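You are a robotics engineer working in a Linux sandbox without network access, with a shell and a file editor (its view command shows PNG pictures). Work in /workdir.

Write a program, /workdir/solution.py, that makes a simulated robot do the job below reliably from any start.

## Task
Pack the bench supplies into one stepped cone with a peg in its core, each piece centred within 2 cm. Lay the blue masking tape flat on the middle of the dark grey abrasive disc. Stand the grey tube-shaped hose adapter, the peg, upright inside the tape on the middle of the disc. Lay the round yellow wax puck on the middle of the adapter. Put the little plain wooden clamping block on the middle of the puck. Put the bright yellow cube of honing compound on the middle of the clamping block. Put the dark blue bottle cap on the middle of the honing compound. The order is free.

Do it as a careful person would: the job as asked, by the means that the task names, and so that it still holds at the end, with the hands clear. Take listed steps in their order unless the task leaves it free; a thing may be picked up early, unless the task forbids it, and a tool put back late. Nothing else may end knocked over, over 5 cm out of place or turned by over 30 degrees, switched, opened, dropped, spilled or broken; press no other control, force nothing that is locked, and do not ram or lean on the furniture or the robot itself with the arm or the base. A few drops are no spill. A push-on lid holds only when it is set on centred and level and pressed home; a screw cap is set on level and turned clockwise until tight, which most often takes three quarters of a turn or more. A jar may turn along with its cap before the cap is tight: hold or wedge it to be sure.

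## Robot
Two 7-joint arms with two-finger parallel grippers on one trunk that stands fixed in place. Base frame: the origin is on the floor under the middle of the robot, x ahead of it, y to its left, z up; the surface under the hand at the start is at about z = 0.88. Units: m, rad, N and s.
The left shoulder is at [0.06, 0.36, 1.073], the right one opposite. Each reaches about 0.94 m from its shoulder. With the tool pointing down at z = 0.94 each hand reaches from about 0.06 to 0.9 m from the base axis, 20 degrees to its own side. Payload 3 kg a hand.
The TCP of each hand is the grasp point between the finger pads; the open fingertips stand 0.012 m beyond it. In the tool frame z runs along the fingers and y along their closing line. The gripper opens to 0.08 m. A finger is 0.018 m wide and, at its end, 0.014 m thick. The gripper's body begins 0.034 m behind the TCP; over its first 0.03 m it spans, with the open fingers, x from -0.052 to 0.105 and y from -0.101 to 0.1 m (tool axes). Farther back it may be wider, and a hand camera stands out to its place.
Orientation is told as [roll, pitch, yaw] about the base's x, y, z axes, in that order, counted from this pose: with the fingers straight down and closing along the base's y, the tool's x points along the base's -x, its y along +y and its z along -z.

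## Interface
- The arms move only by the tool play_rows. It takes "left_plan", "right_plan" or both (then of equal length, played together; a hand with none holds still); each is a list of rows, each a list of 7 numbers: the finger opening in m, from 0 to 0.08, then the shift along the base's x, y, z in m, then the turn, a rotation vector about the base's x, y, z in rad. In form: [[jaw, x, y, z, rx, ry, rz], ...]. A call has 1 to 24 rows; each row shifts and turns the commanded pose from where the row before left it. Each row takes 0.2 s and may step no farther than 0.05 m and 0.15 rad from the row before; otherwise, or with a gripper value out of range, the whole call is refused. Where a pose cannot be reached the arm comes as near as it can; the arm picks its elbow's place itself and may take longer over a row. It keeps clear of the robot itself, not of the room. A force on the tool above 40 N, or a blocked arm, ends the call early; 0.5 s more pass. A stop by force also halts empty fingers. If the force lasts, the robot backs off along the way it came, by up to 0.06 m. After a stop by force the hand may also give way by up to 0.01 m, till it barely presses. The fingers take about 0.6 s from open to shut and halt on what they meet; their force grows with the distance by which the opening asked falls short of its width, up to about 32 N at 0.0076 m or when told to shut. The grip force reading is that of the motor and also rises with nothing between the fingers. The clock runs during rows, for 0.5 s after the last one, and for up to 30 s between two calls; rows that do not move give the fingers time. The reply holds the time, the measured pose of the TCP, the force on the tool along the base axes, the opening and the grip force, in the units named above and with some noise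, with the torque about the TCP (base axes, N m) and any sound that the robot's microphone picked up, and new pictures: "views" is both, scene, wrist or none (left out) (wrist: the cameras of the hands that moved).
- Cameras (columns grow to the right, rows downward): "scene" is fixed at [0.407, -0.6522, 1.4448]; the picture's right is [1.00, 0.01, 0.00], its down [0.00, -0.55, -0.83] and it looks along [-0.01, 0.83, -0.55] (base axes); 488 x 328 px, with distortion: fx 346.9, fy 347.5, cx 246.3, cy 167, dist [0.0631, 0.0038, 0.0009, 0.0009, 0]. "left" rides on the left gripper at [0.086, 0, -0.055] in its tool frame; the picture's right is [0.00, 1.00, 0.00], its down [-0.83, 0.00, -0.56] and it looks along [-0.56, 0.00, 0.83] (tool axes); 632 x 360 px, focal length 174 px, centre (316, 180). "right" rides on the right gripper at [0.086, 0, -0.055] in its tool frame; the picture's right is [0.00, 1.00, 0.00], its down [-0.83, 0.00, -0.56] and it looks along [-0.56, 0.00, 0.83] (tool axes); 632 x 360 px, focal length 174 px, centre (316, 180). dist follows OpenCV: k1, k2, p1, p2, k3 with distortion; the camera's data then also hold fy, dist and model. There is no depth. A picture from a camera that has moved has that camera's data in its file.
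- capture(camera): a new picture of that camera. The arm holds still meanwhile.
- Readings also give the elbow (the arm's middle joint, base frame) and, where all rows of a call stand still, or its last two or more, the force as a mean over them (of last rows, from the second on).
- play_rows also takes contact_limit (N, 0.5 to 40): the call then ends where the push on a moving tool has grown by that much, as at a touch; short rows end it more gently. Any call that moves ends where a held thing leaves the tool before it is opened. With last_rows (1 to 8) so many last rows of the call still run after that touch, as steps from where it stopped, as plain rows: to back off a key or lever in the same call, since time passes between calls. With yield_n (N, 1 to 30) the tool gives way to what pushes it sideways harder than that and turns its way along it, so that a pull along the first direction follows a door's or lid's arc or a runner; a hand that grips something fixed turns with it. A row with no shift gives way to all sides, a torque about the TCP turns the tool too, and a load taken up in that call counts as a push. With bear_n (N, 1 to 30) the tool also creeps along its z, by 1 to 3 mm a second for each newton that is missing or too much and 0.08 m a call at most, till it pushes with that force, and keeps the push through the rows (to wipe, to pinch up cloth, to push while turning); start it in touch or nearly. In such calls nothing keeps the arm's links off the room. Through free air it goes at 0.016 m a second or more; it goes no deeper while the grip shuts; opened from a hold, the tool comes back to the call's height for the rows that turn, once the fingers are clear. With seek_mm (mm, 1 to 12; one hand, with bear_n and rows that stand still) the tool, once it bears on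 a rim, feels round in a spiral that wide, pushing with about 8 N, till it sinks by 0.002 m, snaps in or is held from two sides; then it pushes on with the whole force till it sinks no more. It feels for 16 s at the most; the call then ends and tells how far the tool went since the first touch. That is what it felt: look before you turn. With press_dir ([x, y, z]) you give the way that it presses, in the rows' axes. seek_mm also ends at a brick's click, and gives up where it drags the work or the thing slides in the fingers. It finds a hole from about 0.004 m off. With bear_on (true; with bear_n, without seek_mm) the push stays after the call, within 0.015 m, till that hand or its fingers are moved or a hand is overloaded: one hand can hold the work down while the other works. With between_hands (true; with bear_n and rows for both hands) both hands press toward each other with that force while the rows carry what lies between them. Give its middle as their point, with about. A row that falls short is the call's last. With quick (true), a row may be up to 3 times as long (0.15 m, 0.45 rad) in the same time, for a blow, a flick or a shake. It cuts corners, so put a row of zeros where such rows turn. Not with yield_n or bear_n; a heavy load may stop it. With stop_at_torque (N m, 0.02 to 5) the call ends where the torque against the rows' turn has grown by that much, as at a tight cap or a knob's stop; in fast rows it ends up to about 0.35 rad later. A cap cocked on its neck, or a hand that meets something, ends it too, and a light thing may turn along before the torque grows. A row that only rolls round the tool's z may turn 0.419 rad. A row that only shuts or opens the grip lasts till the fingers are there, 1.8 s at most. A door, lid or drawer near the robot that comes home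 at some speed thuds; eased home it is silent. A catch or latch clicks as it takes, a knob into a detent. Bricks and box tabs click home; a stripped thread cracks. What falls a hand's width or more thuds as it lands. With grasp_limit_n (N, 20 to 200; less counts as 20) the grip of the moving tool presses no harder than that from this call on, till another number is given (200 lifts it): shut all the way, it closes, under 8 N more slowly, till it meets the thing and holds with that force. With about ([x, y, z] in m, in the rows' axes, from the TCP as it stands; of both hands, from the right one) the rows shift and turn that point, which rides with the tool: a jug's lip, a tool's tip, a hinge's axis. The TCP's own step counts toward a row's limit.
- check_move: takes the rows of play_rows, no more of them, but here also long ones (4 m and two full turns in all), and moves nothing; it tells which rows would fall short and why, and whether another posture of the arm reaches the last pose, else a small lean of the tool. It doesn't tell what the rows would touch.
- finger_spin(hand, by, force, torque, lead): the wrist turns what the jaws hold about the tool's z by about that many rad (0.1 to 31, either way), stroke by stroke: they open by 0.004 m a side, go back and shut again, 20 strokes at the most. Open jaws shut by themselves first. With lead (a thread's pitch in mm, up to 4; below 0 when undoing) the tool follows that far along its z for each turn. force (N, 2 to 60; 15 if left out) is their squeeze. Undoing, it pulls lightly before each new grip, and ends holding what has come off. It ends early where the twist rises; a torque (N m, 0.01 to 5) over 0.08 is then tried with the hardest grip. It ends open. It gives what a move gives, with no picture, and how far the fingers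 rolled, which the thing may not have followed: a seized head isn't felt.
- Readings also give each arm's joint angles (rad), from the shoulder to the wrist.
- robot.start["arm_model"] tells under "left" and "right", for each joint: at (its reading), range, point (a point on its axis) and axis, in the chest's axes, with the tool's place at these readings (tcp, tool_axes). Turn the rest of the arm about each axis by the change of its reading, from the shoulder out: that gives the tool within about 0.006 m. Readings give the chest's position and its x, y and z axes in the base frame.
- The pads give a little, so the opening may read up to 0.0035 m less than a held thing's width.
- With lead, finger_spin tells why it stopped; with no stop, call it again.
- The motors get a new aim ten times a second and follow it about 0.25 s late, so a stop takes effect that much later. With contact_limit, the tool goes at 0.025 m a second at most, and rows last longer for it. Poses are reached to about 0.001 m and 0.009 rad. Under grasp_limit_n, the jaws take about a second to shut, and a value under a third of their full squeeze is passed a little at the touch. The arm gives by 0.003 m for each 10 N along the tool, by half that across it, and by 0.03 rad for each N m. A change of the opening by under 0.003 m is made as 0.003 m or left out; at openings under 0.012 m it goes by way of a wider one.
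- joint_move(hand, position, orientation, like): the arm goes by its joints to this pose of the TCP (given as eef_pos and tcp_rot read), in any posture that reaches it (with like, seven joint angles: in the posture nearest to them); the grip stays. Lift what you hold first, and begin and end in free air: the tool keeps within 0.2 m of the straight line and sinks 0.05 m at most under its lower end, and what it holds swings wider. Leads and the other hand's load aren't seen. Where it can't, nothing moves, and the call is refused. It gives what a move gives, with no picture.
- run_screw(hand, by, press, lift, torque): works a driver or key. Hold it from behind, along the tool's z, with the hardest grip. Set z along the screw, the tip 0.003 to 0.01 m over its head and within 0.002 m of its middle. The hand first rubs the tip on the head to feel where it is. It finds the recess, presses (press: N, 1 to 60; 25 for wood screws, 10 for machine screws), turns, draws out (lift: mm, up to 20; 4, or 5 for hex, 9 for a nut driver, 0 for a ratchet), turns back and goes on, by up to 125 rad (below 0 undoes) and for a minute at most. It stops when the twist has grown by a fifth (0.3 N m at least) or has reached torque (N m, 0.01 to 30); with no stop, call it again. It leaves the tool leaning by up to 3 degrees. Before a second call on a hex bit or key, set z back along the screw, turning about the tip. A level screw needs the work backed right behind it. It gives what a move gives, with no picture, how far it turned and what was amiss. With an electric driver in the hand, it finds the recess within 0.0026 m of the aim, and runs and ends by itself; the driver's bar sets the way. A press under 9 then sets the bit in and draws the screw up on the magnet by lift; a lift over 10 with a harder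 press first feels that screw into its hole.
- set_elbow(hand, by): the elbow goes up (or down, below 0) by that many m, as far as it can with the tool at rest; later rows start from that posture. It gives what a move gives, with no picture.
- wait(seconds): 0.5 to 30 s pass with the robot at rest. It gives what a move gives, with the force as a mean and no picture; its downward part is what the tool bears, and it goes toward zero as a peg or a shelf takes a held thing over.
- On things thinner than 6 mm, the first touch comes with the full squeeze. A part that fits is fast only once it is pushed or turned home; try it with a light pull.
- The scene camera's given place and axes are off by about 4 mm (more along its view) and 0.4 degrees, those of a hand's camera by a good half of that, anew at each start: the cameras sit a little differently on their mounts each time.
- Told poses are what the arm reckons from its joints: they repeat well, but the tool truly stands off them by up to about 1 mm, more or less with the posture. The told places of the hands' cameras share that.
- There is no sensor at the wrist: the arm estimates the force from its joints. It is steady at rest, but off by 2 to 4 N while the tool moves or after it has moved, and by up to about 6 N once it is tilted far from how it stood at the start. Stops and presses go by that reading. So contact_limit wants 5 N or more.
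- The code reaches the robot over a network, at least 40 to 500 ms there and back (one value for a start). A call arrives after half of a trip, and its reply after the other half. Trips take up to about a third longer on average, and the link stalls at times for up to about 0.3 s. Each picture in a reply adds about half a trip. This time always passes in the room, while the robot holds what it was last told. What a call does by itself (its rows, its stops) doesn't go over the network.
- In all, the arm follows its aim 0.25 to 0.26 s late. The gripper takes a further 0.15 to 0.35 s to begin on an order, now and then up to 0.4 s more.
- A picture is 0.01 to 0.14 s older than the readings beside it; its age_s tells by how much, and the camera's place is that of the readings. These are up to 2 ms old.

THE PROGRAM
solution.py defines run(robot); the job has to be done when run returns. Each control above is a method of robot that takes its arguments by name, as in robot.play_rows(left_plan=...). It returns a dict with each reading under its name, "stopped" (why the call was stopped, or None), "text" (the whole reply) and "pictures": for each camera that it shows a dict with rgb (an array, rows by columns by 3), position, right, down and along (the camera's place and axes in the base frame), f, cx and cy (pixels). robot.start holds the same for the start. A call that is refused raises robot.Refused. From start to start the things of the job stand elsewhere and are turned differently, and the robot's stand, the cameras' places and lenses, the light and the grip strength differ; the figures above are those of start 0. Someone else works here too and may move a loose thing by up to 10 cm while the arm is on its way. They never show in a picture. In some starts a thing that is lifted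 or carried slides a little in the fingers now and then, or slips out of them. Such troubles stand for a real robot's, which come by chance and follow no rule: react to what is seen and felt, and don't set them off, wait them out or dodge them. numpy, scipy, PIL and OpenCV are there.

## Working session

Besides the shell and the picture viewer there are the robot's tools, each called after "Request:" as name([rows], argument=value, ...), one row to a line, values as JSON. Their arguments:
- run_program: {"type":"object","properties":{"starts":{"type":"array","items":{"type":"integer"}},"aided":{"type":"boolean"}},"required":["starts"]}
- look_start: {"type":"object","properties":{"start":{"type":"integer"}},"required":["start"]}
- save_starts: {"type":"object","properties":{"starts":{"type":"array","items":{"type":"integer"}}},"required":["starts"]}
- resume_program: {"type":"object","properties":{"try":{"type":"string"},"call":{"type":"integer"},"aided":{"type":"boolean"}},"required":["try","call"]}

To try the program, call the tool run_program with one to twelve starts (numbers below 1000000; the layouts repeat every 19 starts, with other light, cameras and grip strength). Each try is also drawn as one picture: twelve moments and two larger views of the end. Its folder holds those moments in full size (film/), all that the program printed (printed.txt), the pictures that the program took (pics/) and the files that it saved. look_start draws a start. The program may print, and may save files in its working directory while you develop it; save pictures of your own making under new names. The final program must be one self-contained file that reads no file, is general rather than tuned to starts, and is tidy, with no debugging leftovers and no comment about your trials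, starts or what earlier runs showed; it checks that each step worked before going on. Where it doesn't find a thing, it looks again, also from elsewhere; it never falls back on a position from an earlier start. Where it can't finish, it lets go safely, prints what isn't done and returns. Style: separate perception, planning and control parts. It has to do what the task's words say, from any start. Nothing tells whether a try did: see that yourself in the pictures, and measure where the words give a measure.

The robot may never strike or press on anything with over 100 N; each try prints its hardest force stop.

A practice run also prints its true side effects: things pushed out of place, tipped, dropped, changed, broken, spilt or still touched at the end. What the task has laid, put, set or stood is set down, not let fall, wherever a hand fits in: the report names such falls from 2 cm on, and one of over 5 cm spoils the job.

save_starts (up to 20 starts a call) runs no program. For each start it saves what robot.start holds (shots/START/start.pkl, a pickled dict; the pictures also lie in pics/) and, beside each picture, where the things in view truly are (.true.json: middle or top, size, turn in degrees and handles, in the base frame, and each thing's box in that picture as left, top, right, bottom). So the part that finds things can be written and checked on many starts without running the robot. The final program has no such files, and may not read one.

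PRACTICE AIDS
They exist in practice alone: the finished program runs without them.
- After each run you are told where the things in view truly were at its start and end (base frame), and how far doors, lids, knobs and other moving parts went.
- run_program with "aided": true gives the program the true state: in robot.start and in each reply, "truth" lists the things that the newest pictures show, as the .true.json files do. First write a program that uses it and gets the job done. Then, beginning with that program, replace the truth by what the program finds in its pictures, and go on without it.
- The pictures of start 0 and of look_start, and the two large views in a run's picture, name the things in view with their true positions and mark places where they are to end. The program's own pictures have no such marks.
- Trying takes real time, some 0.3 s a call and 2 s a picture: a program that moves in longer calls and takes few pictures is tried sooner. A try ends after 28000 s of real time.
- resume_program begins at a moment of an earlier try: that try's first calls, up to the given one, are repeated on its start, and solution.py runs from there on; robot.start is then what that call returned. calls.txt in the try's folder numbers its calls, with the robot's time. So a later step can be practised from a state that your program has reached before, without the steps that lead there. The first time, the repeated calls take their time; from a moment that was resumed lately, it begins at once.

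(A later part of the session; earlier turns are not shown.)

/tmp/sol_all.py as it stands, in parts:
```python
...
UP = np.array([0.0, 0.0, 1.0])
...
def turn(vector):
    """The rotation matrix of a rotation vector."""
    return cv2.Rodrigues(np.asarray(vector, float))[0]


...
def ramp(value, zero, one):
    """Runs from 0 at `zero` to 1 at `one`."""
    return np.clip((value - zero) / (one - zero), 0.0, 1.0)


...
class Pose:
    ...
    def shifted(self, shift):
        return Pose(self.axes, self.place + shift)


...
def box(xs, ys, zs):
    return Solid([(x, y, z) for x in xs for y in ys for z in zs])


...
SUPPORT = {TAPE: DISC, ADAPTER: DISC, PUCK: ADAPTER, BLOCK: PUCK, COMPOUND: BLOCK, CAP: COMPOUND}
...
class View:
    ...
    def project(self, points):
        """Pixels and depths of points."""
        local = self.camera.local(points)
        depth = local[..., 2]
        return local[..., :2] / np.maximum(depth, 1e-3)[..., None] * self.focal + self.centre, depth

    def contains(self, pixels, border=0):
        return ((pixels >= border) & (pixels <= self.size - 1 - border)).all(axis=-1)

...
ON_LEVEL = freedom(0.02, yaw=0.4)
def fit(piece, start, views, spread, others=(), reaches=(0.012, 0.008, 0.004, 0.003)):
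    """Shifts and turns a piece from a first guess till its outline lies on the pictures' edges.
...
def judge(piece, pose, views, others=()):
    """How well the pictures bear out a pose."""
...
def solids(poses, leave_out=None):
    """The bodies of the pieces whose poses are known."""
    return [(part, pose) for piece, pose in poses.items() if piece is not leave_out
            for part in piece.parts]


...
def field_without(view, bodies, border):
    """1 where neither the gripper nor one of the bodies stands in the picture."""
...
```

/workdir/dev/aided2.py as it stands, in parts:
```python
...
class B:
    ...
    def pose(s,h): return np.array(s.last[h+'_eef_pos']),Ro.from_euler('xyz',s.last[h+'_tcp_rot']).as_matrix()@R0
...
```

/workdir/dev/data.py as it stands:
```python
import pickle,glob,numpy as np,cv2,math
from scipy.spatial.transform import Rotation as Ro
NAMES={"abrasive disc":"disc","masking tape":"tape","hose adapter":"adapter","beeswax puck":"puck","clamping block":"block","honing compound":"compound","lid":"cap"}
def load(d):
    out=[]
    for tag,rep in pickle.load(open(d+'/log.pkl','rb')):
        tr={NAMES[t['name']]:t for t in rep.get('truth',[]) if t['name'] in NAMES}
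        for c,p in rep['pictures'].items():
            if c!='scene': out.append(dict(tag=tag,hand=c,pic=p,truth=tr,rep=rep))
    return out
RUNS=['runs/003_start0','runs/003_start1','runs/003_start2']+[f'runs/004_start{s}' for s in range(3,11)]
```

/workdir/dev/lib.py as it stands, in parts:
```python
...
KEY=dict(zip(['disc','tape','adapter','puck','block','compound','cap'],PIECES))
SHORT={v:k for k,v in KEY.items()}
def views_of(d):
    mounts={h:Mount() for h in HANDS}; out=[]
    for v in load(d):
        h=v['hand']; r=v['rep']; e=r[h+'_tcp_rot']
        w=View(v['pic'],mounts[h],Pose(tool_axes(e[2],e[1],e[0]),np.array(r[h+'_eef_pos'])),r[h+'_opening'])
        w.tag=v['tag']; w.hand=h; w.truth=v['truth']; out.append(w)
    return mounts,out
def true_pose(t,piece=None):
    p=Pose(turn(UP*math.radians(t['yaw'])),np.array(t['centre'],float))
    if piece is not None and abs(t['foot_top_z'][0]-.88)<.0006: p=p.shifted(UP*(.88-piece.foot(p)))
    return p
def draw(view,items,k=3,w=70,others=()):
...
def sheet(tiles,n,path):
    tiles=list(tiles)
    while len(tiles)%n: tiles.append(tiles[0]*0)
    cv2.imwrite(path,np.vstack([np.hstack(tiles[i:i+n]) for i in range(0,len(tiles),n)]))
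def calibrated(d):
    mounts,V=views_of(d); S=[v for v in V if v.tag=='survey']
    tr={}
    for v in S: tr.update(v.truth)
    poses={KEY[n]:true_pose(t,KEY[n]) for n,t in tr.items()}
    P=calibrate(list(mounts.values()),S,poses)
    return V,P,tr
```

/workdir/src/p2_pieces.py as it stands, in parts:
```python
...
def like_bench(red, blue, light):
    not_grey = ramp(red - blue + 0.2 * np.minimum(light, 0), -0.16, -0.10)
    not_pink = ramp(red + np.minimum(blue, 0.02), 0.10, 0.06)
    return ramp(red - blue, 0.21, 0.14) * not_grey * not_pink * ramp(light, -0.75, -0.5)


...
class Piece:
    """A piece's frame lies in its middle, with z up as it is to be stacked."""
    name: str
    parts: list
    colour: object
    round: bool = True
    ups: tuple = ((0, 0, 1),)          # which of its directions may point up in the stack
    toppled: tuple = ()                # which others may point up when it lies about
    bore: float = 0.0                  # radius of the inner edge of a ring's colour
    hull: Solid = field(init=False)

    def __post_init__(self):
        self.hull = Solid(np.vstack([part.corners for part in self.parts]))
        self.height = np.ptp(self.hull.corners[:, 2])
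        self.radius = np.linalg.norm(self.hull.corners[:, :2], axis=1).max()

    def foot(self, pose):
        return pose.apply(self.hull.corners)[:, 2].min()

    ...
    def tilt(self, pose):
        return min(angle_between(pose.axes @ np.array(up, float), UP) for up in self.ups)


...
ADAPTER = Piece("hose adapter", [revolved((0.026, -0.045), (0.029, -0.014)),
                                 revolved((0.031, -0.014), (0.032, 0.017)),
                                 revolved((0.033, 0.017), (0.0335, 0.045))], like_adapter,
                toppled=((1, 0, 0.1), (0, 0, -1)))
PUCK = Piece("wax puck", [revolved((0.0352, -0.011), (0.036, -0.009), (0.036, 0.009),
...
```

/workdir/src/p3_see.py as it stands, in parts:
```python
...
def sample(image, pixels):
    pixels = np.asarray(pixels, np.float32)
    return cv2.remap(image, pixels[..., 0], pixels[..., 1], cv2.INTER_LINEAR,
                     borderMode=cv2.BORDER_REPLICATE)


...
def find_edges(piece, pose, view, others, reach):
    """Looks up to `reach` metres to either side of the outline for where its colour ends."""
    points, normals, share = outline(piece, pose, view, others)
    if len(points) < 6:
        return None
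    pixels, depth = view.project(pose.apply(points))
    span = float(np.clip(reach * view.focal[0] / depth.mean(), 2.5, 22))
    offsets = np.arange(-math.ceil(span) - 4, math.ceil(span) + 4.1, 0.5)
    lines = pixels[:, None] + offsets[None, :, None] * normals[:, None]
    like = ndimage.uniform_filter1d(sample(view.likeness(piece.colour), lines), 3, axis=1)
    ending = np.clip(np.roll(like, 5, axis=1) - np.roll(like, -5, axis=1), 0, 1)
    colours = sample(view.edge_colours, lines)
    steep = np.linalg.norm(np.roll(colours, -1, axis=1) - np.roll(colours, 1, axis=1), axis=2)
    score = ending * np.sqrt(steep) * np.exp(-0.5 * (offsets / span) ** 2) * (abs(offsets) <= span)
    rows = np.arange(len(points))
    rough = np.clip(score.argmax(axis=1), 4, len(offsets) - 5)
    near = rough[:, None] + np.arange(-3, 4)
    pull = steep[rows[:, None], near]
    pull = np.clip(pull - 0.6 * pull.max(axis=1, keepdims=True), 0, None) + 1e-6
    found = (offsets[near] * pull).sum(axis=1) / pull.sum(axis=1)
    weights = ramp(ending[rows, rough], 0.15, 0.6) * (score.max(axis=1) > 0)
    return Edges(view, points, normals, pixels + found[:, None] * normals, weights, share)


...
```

View /workdir/dev/z.png

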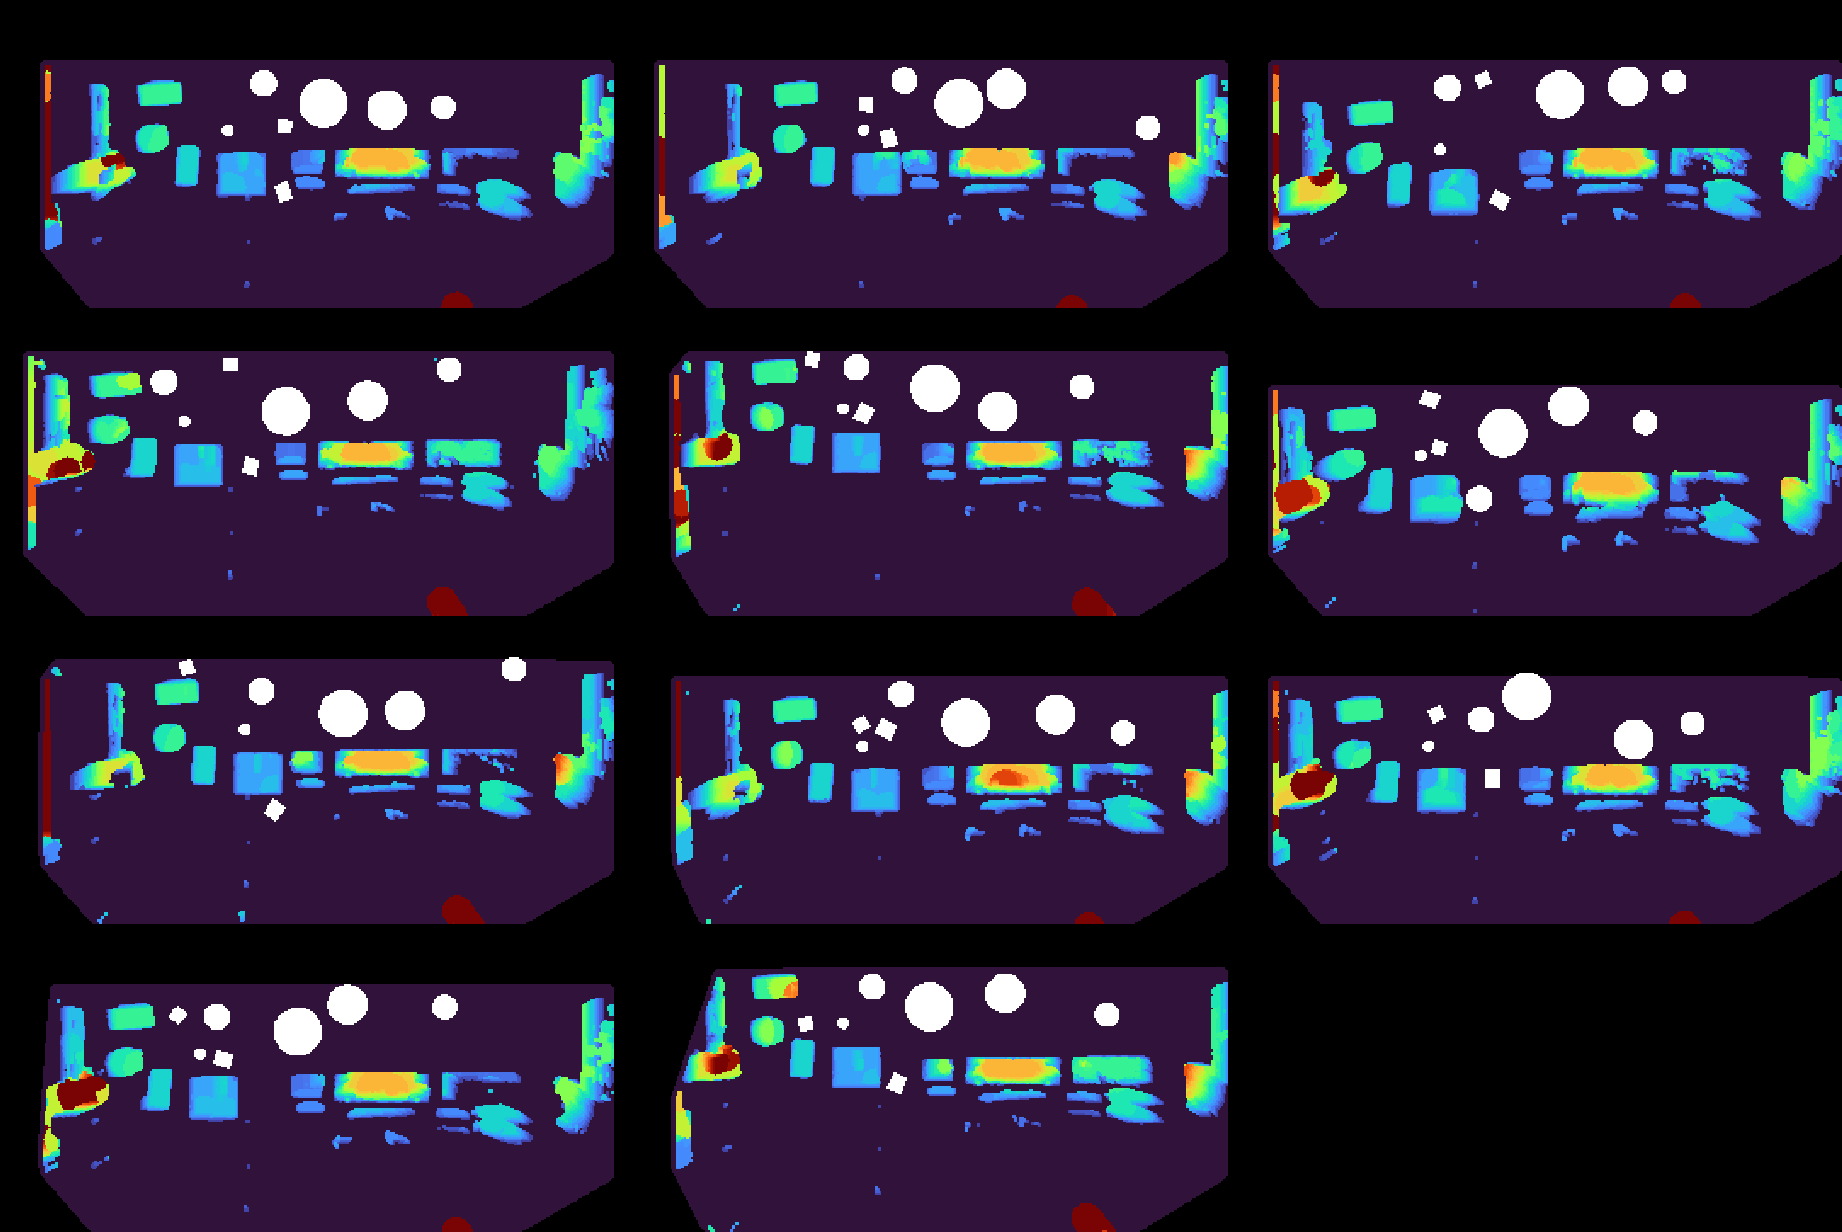

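```bash
cd /workdir; cat > /tmp/t5.py <<'E'
import sys; sys.path.insert(0,'dev')
from lib import *
np.set_printoptions(precision=2,suppress=True,linewidth=200)
for d in RUNS[:6]:
    mounts,V=views_of(d); S=[v for v in V if v.tag=='survey']
    allt={}
    for x in load(d):
        if x['tag']=='survey': allt.update({t['name']:t for t in x['rep']['truth']})
    B=[];A=[]
    for v in S:
        bodies=[(box(*[(-s/2-.004,s/2+.004) for s in t['size']]),Pose(turn(UP*math.radians(t['yaw'])),np.array(t['centre']))) for t in allt.values()]
        f=field_without(v,bodies,3)
        g=np.mgrid[.39:.72:.004,-.55:.6:.004].reshape(2,-1).T; px,dp=v.project(np.c_[g,np.full(len(g),.88)])
        px=px[v.contains(px,1)&(dp>.05)&(dp<.5)].round().astype(int); px=px[f[px[:,1],px[:,0]]>0]
        B.append(np.array([c[px[:,1],px[:,0]] for c in v.colours]).T)
        t=allt['waterstone']
        m=(field_without(v,[(box((-.09,.09),(-.025,.025),(.017,.018)),Pose(turn(UP*math.radians(t['yaw'])),np.array(t['centre'])))],0)==0)&(v.open_field>0)
        A.append(np.array([c[m] for c in v.colours]).T)
    B=np.vstack(B);A=np.vstack(A)
    f=lambda X:X[:,0]+.5*X[:,1]
    print(d[-7:],'bench',np.percentile(f(B),[50,90,98]),'stone',np.percentile(f(A),[10,50,90]),np.median(A,0))
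E
python3 /tmp/t5.py
cat > /tmp/t7.py <<'E'
import sys; sys.path.insert(0,'dev')
from lib import *
from collections import defaultdict
np.set_printoptions(precision=1,suppress=True,linewidth=200)
R=defaultdict(list)
LONG={k:KEY[v] for k,v in NAMES.items()}
rng=np.random.default_rng(0)
for d in RUNS:
    V,P,tr=calibrated(d); cur=dict(tr)
    for v in V:
        cur.update(v.truth)
        if ' ' not in v.tag: continue
        ph,n=v.tag.split(' ',1); p=LONG[n]
        if ph=='slipped' or cur[SHORT[p]]['tilt']>3: continue
        T={KEY[k]:true_pose(t,KEY[k]) for k,t in cur.items()}
        def test(q,spread,key,noise):
            g=T[q].shifted(noise); s=fit(q,g,[v],spread,solids(T,q))
            R[key].append([*(s.pose.place-T[q].place)*1000,math.degrees(q.tilt(s.pose)),s.quality*100,s.match*100,s.fill*100,s.share*100])
        if ph in('high','pre','placed'): test(p,ON_LEVEL,(ph,SHORT[p]),np.r_[rng.normal(0,.003,2),0])
        else:
            x,y,z=v.tool.axes.T
            sp=np.zeros((6,6)); sp[:3,0]=x*.004; sp[:3,1]=y*.001; sp[:3,2]=z*.005; sp[3:,3]=y*.08; sp[3:,4]=z*.05; sp[3:,5]=x*.01
            test(p,sp,('held',SHORT[p]),np.r_[0,0,rng.uniform(0,.008)])
            if ph in('risen','carried','low'): test(SUPPORT[p],ON_LEVEL,(ph+' sup',SHORT[p]),np.r_[rng.normal(0,.003,2),0])
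for k in sorted(R):
    a=np.array(R[k]); print(f'{k[0]:12s}{k[1]:9s}',len(a),'mean',a[:,:4].mean(0),'max',abs(a[:,:4]).max(0),'q min/med',a[:,4].min().round(),np.median(a[:,4]).round(),'m,f,s',np.median(a[:,5:],0).round())
E
python3 /tmp/t7.py
```

```text
_start0 bench [0.   0.01 0.02] stone [0.08 0.09 0.1 ] [ 0.09 -0.01 -0.35]
_start1 bench [-0.    0.01  0.02] stone [0.07 0.08 0.1 ] [ 0.09 -0.02 -0.33]
_start2 bench [-0.    0.01  0.01] stone [0.08 0.09 0.11] [ 0.1  -0.01 -0.36]
_start3 bench [-0.    0.01  0.02] stone [0.09 0.1  0.11] [ 0.1  -0.01 -0.35]
_start4 bench [0.   0.01 0.02] stone [0.08 0.1  0.11] [ 0.1  -0.01 -0.34]
_start5 bench [-0.    0.01  0.01] stone [0.07 0.08 0.09] [ 0.09 -0.01 -0.31]
carried sup adapter   11 mean [-1.5 -0.1  0.   0. ] max [2.1 1.4 0.  0. ] q min/med 98.0 100.0 m,f,s [100.  84.  60.]
carried sup block     11 mean [-0.4 -0.   0.   0. ] max [1.1 1.4 0.  0. ] q min/med 100.0 100.0 m,f,s [100. 100.  66.]
carried sup cap       9 mean [-0.7  0.   0.   0. ] max [1.8 0.8 0.  0. ] q min/med 92.0 99.0 m,f,s [ 99. 100.  87.]
carried sup compound  9 mean [-0.1  0.1  0.   0. ] max [0.7 0.8 0.  0. ] q min/med 90.0 96.0 m,f,s [96. 99. 67.]
carried sup puck      11 mean [-2.  -0.1  0.   0. ] max [3.8 7.4 0.  0. ] q min/med 22.0 58.0 m,f,s [58. 91. 45.]
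carried sup tape      10 mean [-1.5  0.1  0.   0. ] max [2.4 1.3 0.  0. ] q min/med 99.0 100.0 m,f,s [100.  97.  57.]
held        adapter   41 mean [-1.6  0.   0.8  0.8] max [3.2 1.7 3.  2.2] q min/med 23.0 60.0 m,f,s [ 60. 100.  72.]
held        block     42 mean [ 0.8  0.2 -1.1  0.8] max [1.9 2.5 2.2 1.9] q min/med 83.0 97.0 m,f,s [ 97. 100. 100.]
held        cap       33 mean [ 0.9 -0.3 -1.3  0.7] max [2.4 1.4 2.2 1.9] q min/med 98.0 100.0 m,f,s [100.  99.  61.]
held        compound  34 mean [-0.5  0.1 -0.2  7. ] max [ 1.6  2.4  1.5 11.8] q min/med 97.0 99.0 m,f,s [ 99. 100. 100.]
held        puck      44 mean [-0.1 -0.2 -0.5  0.5] max [1.1 1.7 1.6 1.3] q min/med 93.0 100.0 m,f,s [100. 100.  91.]
held        tape      40 mean [-0.4 -0.1 -0.1  0.3] max [1.5 1.5 1.2 0.8] q min/med 95.0 100.0 m,f,s [100.  94.  71.]
high        adapter   11 mean [-0.7 -0.1  0.   0. ] max [1.7 1.8 0.  0. ] q min/med 88.0 96.0 m,f,s [ 96. 100. 100.]
high        block     12 mean [ 0.3 -0.1  0.   0. ] max [0.9 2.1 0.  0. ] q min/med 87.0 99.0 m,f,s [ 99.  98. 100.]
high        cap       9 mean [-0. -0.  0.  0.] max [0.9 0.8 0.  0. ] q min/med 93.0 100.0 m,f,s [100.  92. 100.]
high        compound  19 mean [ 0.3 -0.2  0.   0. ] max [1.  1.2 0.  0. ] q min/med 98.0 100.0 m,f,s [100.  99. 100.]
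high        puck      16 mean [-0. -0.  0.  0.] max [0.7 1.2 0.  0. ] q min/med 60.0 100.0 m,f,s [100. 100. 100.]
high        tape      16 mean [-0.4  0.1  0.   0. ] max [1.5 1.3 0.  0. ] q min/med 100.0 100.0 m,f,s [100.  97. 100.]
low sup     adapter   11 mean [-1.6 -0.1  0.   0. ] max [2.  1.5 0.  0. ] q min/med 97.0 100.0 m,f,s [100.  89.  59.]
low sup     block     11 mean [-0.3 -0.1  0.   0. ] max [1.2 1.5 0.  0. ] q min/med 100.0 100.0 m,f,s [100.  99.  59.]
low sup     cap       9 mean [-0.5  0.   0.   0. ] max [1.7 0.8 0.  0. ] q min/med 90.0 99.0 m,f,s [ 99. 100.  65.]
low sup     compound  9 mean [-0.2  0.   0.   0. ] max [0.6 0.9 0.  0. ] q min/med 95.0 99.0 m,f,s [99. 92. 57.]
low sup     puck      11 mean [-2.6 -0.5  0.   0. ] max [9.5 3.4 0.  0. ] q min/med 9.0 55.0 m,f,s [55. 85. 37.]
low sup     tape      10 mean [-1.5  0.   0.   0. ] max [2.4 1.3 0.  0. ] q min/med 96.0 99.0 m,f,s [99. 98. 53.]
placed      adapter   11 mean [-0.2 -0.   0.   0. ] max [1.3 1.5 0.  0. ] q min/med 49.0 77.0 m,f,s [ 77. 100.  80.]
placed      block     11 mean [-0.  -0.1  0.   0. ] max [0.7 1.4 0.  0. ] q min/med 78.0 97.0 m,f,s [ 97.  99. 100.]
placed      cap       9 mean [-0.2  0.1  0.   0. ] max [1.  0.6 0.  0. ] q min/med 94.0 97.0 m,f,s [ 97. 100. 100.]
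placed      compound  9 mean [-0.4  0.3  0.   0. ] max [1.2 1.4 0.  0. ] q min/med 99.0 99.0 m,f,s [ 99. 100. 100.]
placed      puck      11 mean [-0.4 -0.2  0.   0. ] max [1.5 1.3 0.  0. ] q min/med 100.0 100.0 m,f,s [100. 100. 100.]
placed      tape      10 mean [-0.5 -0.   0.   0. ] max [1.1 1.9 0.  0. ] q min/med 98.0 100.0 m,f,s [100.  95.  89.]
pre         adapter   11 mean [-0.9 -0.1  0.   0. ] max [2.2 1.5 0.  0. ] q min/med 92.0 99.0 m,f,s [ 99. 100. 100.]
pre         block     12 mean [ 0.2 -0.1  0.   0. ] max [1.  2.3 0.  0. ] q min/med 77.0 97.0 m,f,s [ 97.  99. 100.]
pre         cap       9 mean [-0.3 -0.1  0.   0. ] max [1.1 1.  0.  0. ] q min/med 94.0 100.0 m,f,s [100.  99. 100.]
pre         compound  19 mean [-0.1 -0.3  0.   0. ] max [1.  2.1 0.  0. ] q min/med 94.0 99.0 m,f,s [ 99. 100. 100.]
pre         puck      16 mean [-0.3 -0.   0.   0. ] max [1.3 1.4 0.  0. ] q min/med 98.0 100.0 m,f,s [100. 100. 100.]
pre         tape      16 mean [-0.5  0.3  0.   0. ] max [1.5 1.3 0.  0. ] q min/med 100.0 100.0 m,f,s [100.  93.  89.]
risen sup   adapter   8 mean [-1.1  0.1  0.   0. ] max [1.7 1.  0.  0. ] q min/med 74.0 98.0 m,f,s [98. 93. 60.]
risen sup   block     8 mean [-1.  -0.2  0.   0. ] max [3.8 3.2 0.  0. ] q min/med 0.0 76.0 m,f,s [89. 90. 26.]
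risen sup   cap       6 mean [-0.7 -0.8  0.   0. ] max [1.2 2.9 0.  0. ] q min/med 0.0 89.0 m,f,s [ 89.  99. 100.]
risen sup   compound  6 mean [-0.6 -0.   0.   0. ] max [1.7 2.  0.  0. ] q min/med 0.0 62.0 m,f,s [80. 96. 35.]
risen sup   puck      8 mean [-0.8  0.6  0.   0. ] max [5.4 5.2 0.  0. ] q min/med 0.0 65.0 m,f,s [65. 96. 59.]
risen sup   tape      9 mean [-1.9 -1.2  0.   0. ] max [6.2 7.5 0.  0. ] q min/med 52.0 99.0 m,f,s [99. 98. 41.]
```

```bash
cd /workdir; python3 - <<'E'
p='/workdir/src/p2_pieces.py'; s=open(p).read()
s=s.replace("ramp(red + np.minimum(blue, 0.02), 0.10, 0.06)","ramp(red + 0.5 * blue, 0.06, 0.035)")
open(p,'w').write(s)
E
cat > /tmp/t8.py <<'E'
import sys; sys.path.insert(0,'dev')
from lib import *
tiles=[]
for d in [RUNS[i] for i in (0,1,5,8)]:
    V,P,tr=calibrated(d); cur=dict(tr)
    for v in V:
        cur.update(v.truth)
        if v.tag in ('lifted hose adapter','carried hose adapter','placed hose adapter','carried beeswax puck','placed beeswax puck','placed lid'):
            T={KEY[k]:true_pose(t,KEY[k]) for k,t in cur.items()}
            im=draw(v,[(ADAPTER,T[ADAPTER])],k=2,w=80,others=solids(T,ADAPTER))
            cv2.putText(im,v.tag[:14]+' %.2f'%judge(ADAPTER,T[ADAPTER],[v],solids(T,ADAPTER)).match,(5,15),0,.5,(255,255,255))
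            tiles.append(im)
sheet(tiles[:24],6,'dev/z.png')
E
python3 /tmp/t8.py
```

```text
(no output)
```

View /workdir/dev/z.png

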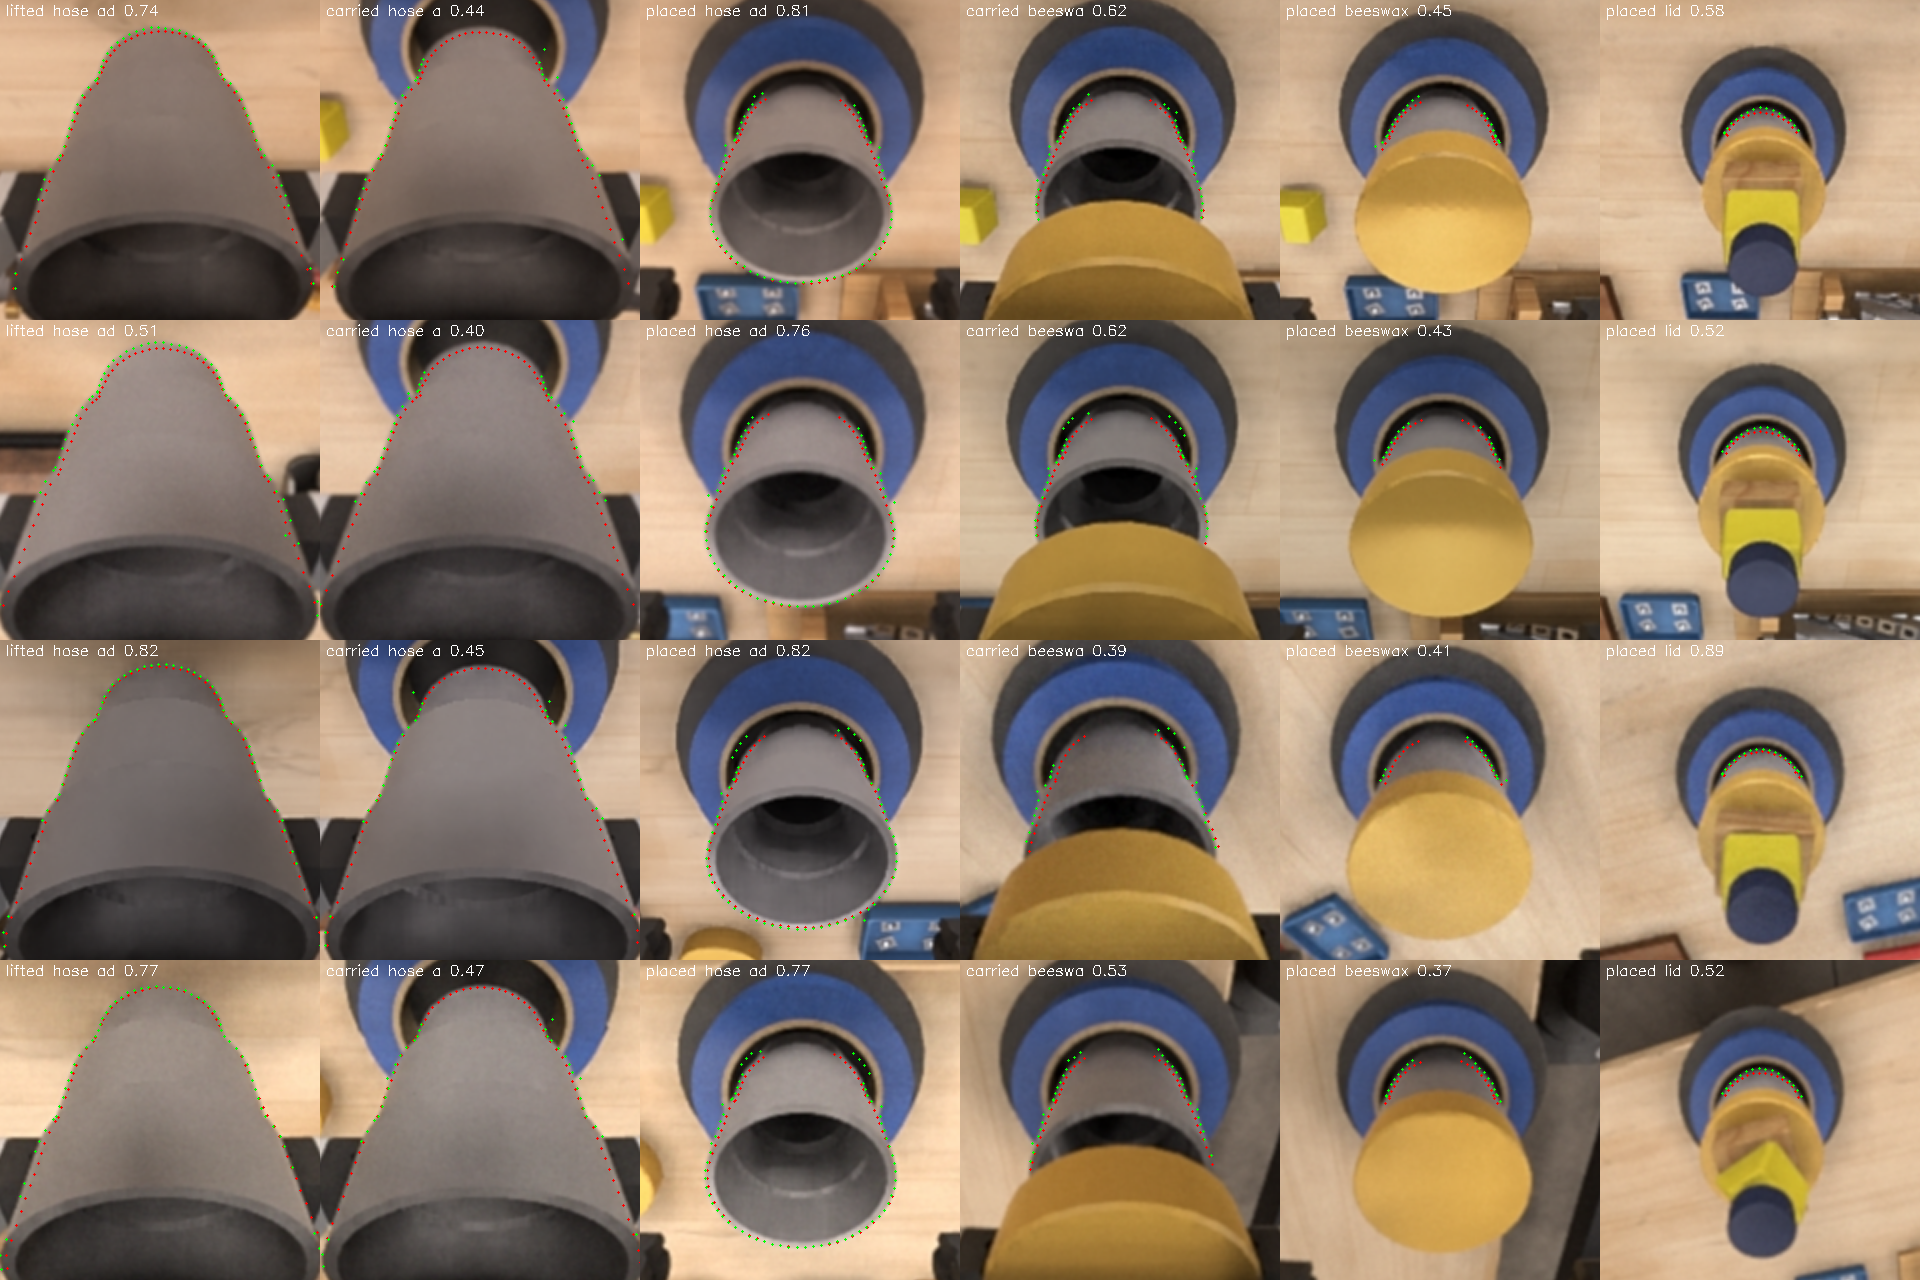

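```bash
cd /workdir; python3 - <<'E'
p='/workdir/src/p2_pieces.py'; s=open(p).read()
s=s.replace('''    hull: Solid = field(init=False)
''','''    pale: bool = False                 # whether it also ends where its hue goes on darker
    hull: Solid = field(init=False)
''').replace("toppled=((1, 0, 0.1), (0, 0, -1)))","toppled=((1, 0, 0.1), (0, 0, -1)), pale=True)")
open(p,'w').write(s)
p='/workdir/src/p3_see.py'; s=open(p).read()
s=s.replace('''    colours = sample(view.edge_colours, lines)
''','''    if piece.pale:
        light = sample(view.colours[2], lines)
        darkening = ramp(np.roll(light, 3, axis=1) - np.roll(light, -3, axis=1), 0.1, 0.6)
        ending = np.maximum(ending, darkening * np.roll(like, 5, axis=1))
    colours = sample(view.edge_colours, lines)
''')
open(p,'w').write(s)
E
python3 /tmp/t7.py | grep -E "adapter|sup +puck"; python3 /tmp/t3.py | cut -c1-150
```

```text
carried sup adapter   11 mean [-1.5 -0.1  0.   0. ] max [2.1 1.4 0.  0. ] q min/med 98.0 100.0 m,f,s [100.  84.  60.]
carried sup puck      11 mean [-1.8 -0.   0.   0. ] max [3.3 7.6 0.  0. ] q min/med 53.0 93.0 m,f,s [93. 93. 45.]
held        adapter   41 mean [-2.2  0.   2.   0.5] max [3.6 1.7 4.7 1. ] q min/med 83.0 95.0 m,f,s [ 95. 100.  71.]
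high        adapter   11 mean [-0.7 -0.1  0.   0. ] max [1.7 1.8 0.  0. ] q min/med 91.0 96.0 m,f,s [ 96. 100. 100.]
low sup     adapter   11 mean [-1.6 -0.1  0.   0. ] max [2.  1.5 0.  0. ] q min/med 97.0 100.0 m,f,s [100.  88.  59.]
low sup     puck      11 mean [-1.6 -0.5  0.   0. ] max [3.2 3.1 0.  0. ] q min/med 80.0 91.0 m,f,s [91. 85. 36.]
placed      adapter   11 mean [-0.5 -0.   0.   0. ] max [1.9 1.4 0.  0. ] q min/med 78.0 93.0 m,f,s [ 93. 100.  80.]
pre         adapter   11 mean [-0.8 -0.1  0.   0. ] max [2.1 1.5 0.  0. ] q min/med 96.0 98.0 m,f,s [ 98. 100. 100.]
risen sup   adapter   8 mean [-1.   0.1  0.   0. ] max [1.8 1.  0.  0. ] q min/med 74.0 98.0 m,f,s [98. 93. 60.]
risen sup   puck      8 mean [-0.8  0.5  0.   0. ] max [5.4 5.2 0.  0. ] q min/med 0.0 91.0 m,f,s [91. 96. 58.]
_start0 2.9s disc #0 1mm 0.91/0.04 | tape #0 1mm 0.72/0.01 | adapter #0 2mm 0.56/0.25 | puck #0 1mm 0.51/0.15 | block #0 4mm 0.79/0.41 | compound #0 1
    5.2s beech bla 6 wax tin l 5 wax tin 8 sanding b 6 wooden ma -28 waterston 5 star wren -900 helical c 5 cutterhea 35
_start1 2.9s disc #0 2mm 0.72/0.05 | tape #0 3mm 0.77/0.02 | adapter #0 5mm 0.75/0.23 | puck #0 2mm 0.88/0.18 | block #0 1mm 0.93/0.51 | compound #0 1
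    4.0s beech bla 6 wax tin l 5 wax tin 8 wooden ma -33 sanding b 6 waterston 10 star wren -900 helical c 5 cutterhea 35
_start2 2.9s disc #0 1mm 0.95/0.08 | tape #0 1mm 0.95/0.02 | adapter #0 0mm 0.89/0.23 | puck #0 1mm 0.98/0.10 | block #0 1mm 0.93/0.55 | compound #0 1
    4.2s beech bla 6 wax tin l 5 wax tin 8 sanding b 6 waterston 10 wooden ma -25 star wren -900 helical c 5 cutterhea 35
_start3 2.7s disc #0 1mm 0.93/0.07 | tape #0 2mm 0.90/0.02 | adapter #2 2mm 0.83/0.21 | puck #0 1mm 0.97/0.14 | block #0 1mm 0.96/0.47 | compound #0 1
    4.1s wax tin l 8 beech bla 21 wax tin 11 sanding b 6 waterston 5 wooden ma -18 star wren -900 helical c 5 cutterhea 35
_start4 2.9s disc #0 3mm 0.88/0.03 | tape #0 2mm 0.79/0.01 | adapter #0 3mm 0.85/0.22 | puck #0 3mm 0.71/0.18 | block #0 4mm 0.72/0.50 | compound #0 2
    4.2s wax tin l 15 wax tin 18 beech bla 6 sanding b 6 wooden ma -25 waterston 10 star wren -900 helical c 5 cutterhea 35
_start5 3.0s disc #0 2mm 0.87/0.06 | tape #0 1mm 0.98/0.02 | adapter #0 1mm 0.82/0.21 | puck #0 3mm 0.74/0.29 | block #0 1mm 0.80/0.46 | compound #0 2
    4.1s beech bla 6 wax tin l 14 wax tin 17 sanding b 6 waterston 10 wooden ma -28 star wren -900 helical c 5 cutterhea 35
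_start6 2.8s disc #0 3mm 0.71/0.02 | tape #0 1mm 0.84/0.01 | adapter #3 4mm 0.85/0.25 | puck #0 3mm 0.74/0.10 | block #0 4mm 0.65/0.44 | compound #0 3
    4.2s wax tin l 5 beech bla 6 wax tin 8 wooden ma -25 sanding b 6 waterston 10 star wren -900 helical c 5 cutterhea 35
_start7 2.9s disc #0 2mm 0.86/0.06 | tape #0 3mm 0.94/0.02 | adapter #0 3mm 0.92/0.28 | puck #0 2mm 0.76/0.18 | block #0 3mm 0.85/0.43 | compound #0 1
    4.0s beech bla 6 wax tin l 15 wax tin 18 wooden ma -25 sanding b 6 waterston 10 star wren -900 helical c 25 cutterhea 55
_start8 2.8s disc #0 1mm 0.87/0.03 | tape #0 1mm 0.89/0.02 | adapter #0 3mm 0.72/0.24 | puck #0 1mm 0.87/0.19 | block #0 1mm 0.86/0.50 | compound #0 1
    4.0s beech bla 6 wax tin l 5 wax tin 8 sanding b 6 wooden ma -25 waterston 10 star wren -900 helical c 5 cutterhea 35
_start9 2.7s disc #0 2mm 0.86/0.04 | tape #0 0mm 0.85/0.03 | adapter #0 1mm 0.77/0.24 | puck #0 4mm 0.82/0.16 | block #0 2mm 0.87/0.52 | compound #0 3
    3.8s beech bla 6 wax tin l 5 wax tin 8 sanding b 6 wooden ma -20 waterston 5 star wren -900 helical c 5 cutterhea 35
start10 2.8s disc #0 3mm 0.72/0.05 | tape #0 2mm 0.88/0.02 | adapter #0 2mm 0.94/0.26 | puck #0 4mm 0.65/0.17 | block #0 2mm 0.86/0.37 | compound #0 4
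    4.0s wax tin l 15 wax tin 18 beech bla 21 sanding b 6 wooden ma -18 waterston 10 helical c 5 star wren -900 cutterhea 35
```

```bash
cd /workdir; ls runs/004_start5/film | head -20; python3 - <<'E'
import cv2,glob,numpy as np,json,math
fs=sorted(glob.glob('runs/004_start5/film/*'))
ims=[cv2.imread(f) for f in fs]; print([i.shape for i in ims])
sel=[ims[i] for i in (0,2,4,8,9,10)]
sel=[cv2.resize(i,(640,400),interpolation=cv2.INTER_CUBIC) for i in sel]
cv2.imwrite('dev/z.png',np.vstack([np.hstack(sel[:3]),np.hstack(sel[3:])]))
for s in range(19):
    T={}
    for f in glob.glob(f'shots/{s}/**/*.true.json',recursive=True):
        j=json.load(open(f)); j=j if isinstance(j,list) else j.get('things',j)
        for t in j: T[t['name']]=t
    d=np.array(T['abrasive disc']['centre'][:2]); o=[]
    for n in ('beeswax puck','clamping block','honing compound','lid'):
        if n not in T: continue
        v=np.array(T[n]['centre'][:2])-d
        o.append(f"{n[-5:]} {np.linalg.norm(v):.3f} {(math.degrees(math.atan2(v[1],v[0]))-T[n]['yaw']+90)%180-90:4.0f}")
    print(s,d,*o,sep=' | ')
E
```

```text
00_0s.png
01_21s.png
02_39s.png
03_59s.png
04_76s.png
05_94s.png
06_106s.png
07_125s.png
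08_149s.png
09_176s.png
10_211s.png
11_222s.png
[(400, 640, 3), (400, 640, 3), (400, 640, 3), (400, 640, 3), (400, 640, 3), (400, 640, 3), (400, 640, 3), (400, 640, 3), (400, 640, 3), (400, 640, 3), (400, 640, 3), (400, 640, 3)]
0 | [0.45  0.047] |  puck 0.184  -56 | block 0.287  -43 | pound 0.134  -55 | lid 0.291   16
1 | [0.45 0.11] |  puck 0.174   10 | block 0.232  -77 | pound 0.273    2 | lid 0.291   16
2 | [0.425 0.073] |  puck 0.333   15 | block 0.357  -89 | pound 0.233  -35 | lid 0.388   25
3 | [ 0.45  -0.064] |  puck 0.368  -24 | block 0.193  -21 | pound 0.213   48 | lid 0.299    6
4 | [0.382 0.04 ] |  puck 0.238   57 | block 0.221  -45 | pound 0.370   -7 | lid 0.277   13
5 | [ 0.514 -0.095] |  puck 0.205  -41 | block 0.237   -6 | pound 0.192   29 | lid 0.250   15
6 | [0.433 0.106] |  puck 0.249   78 | block 0.346   -0 | pound 0.478  -34 | lid 0.293    9
7 | [0.46 0.13] |  puck 0.207    8 | block 0.234   29 | pound 0.307   62 | lid 0.313   13
8 | [ 0.382 -0.025] |  puck 0.151   38 | block 0.261  -22 | pound 0.270   80 | lid 0.326   27
9 | [ 0.464 -0.027] |  puck 0.242   -4 | block 0.233   35 | pound 0.357  -62 | lid 0.294   13
10 | [0.39  0.024] |  puck 0.178   72 | block 0.245   -4 | pound 0.368   -2 | lid 0.258   11
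11 | [ 0.413 -0.016] |  puck 0.172  -11 | block 0.251   13 | pound 0.314  -37 | lid 0.276   17
12 | [0.486 0.036] |  puck 0.185  -57 | block 0.212  -34 | pound 0.389  -85 | lid 0.278    9
13 | [ 0.456 -0.05 ] |  puck 0.186   47 | block 0.236   24 | pound 0.356   37 | lid 0.290   25
14 | [0.504 0.   ] |  puck 0.190  -28 | block 0.308    6 | pound 0.182    1 | lid 0.291   16
15 | [0.435 0.047] |  puck 0.185  -44 | block 0.201   73 | pound 0.301  -50 | lid 0.316   27
16 | [ 0.465 -0.087] |  puck 0.189  -40 | block 0.347   69 | pound 0.225  -38 | lid 0.294   34
17 | [ 0.529 -0.004] |  puck 0.221   38 | block 0.303   59 | pound 0.354   64 | lid 0.291   10
18 | [ 0.486 -0.146] |  puck 0.325  -45 | block 0.182  -27 | pound 0.370   69 | lid 0.260   10
```

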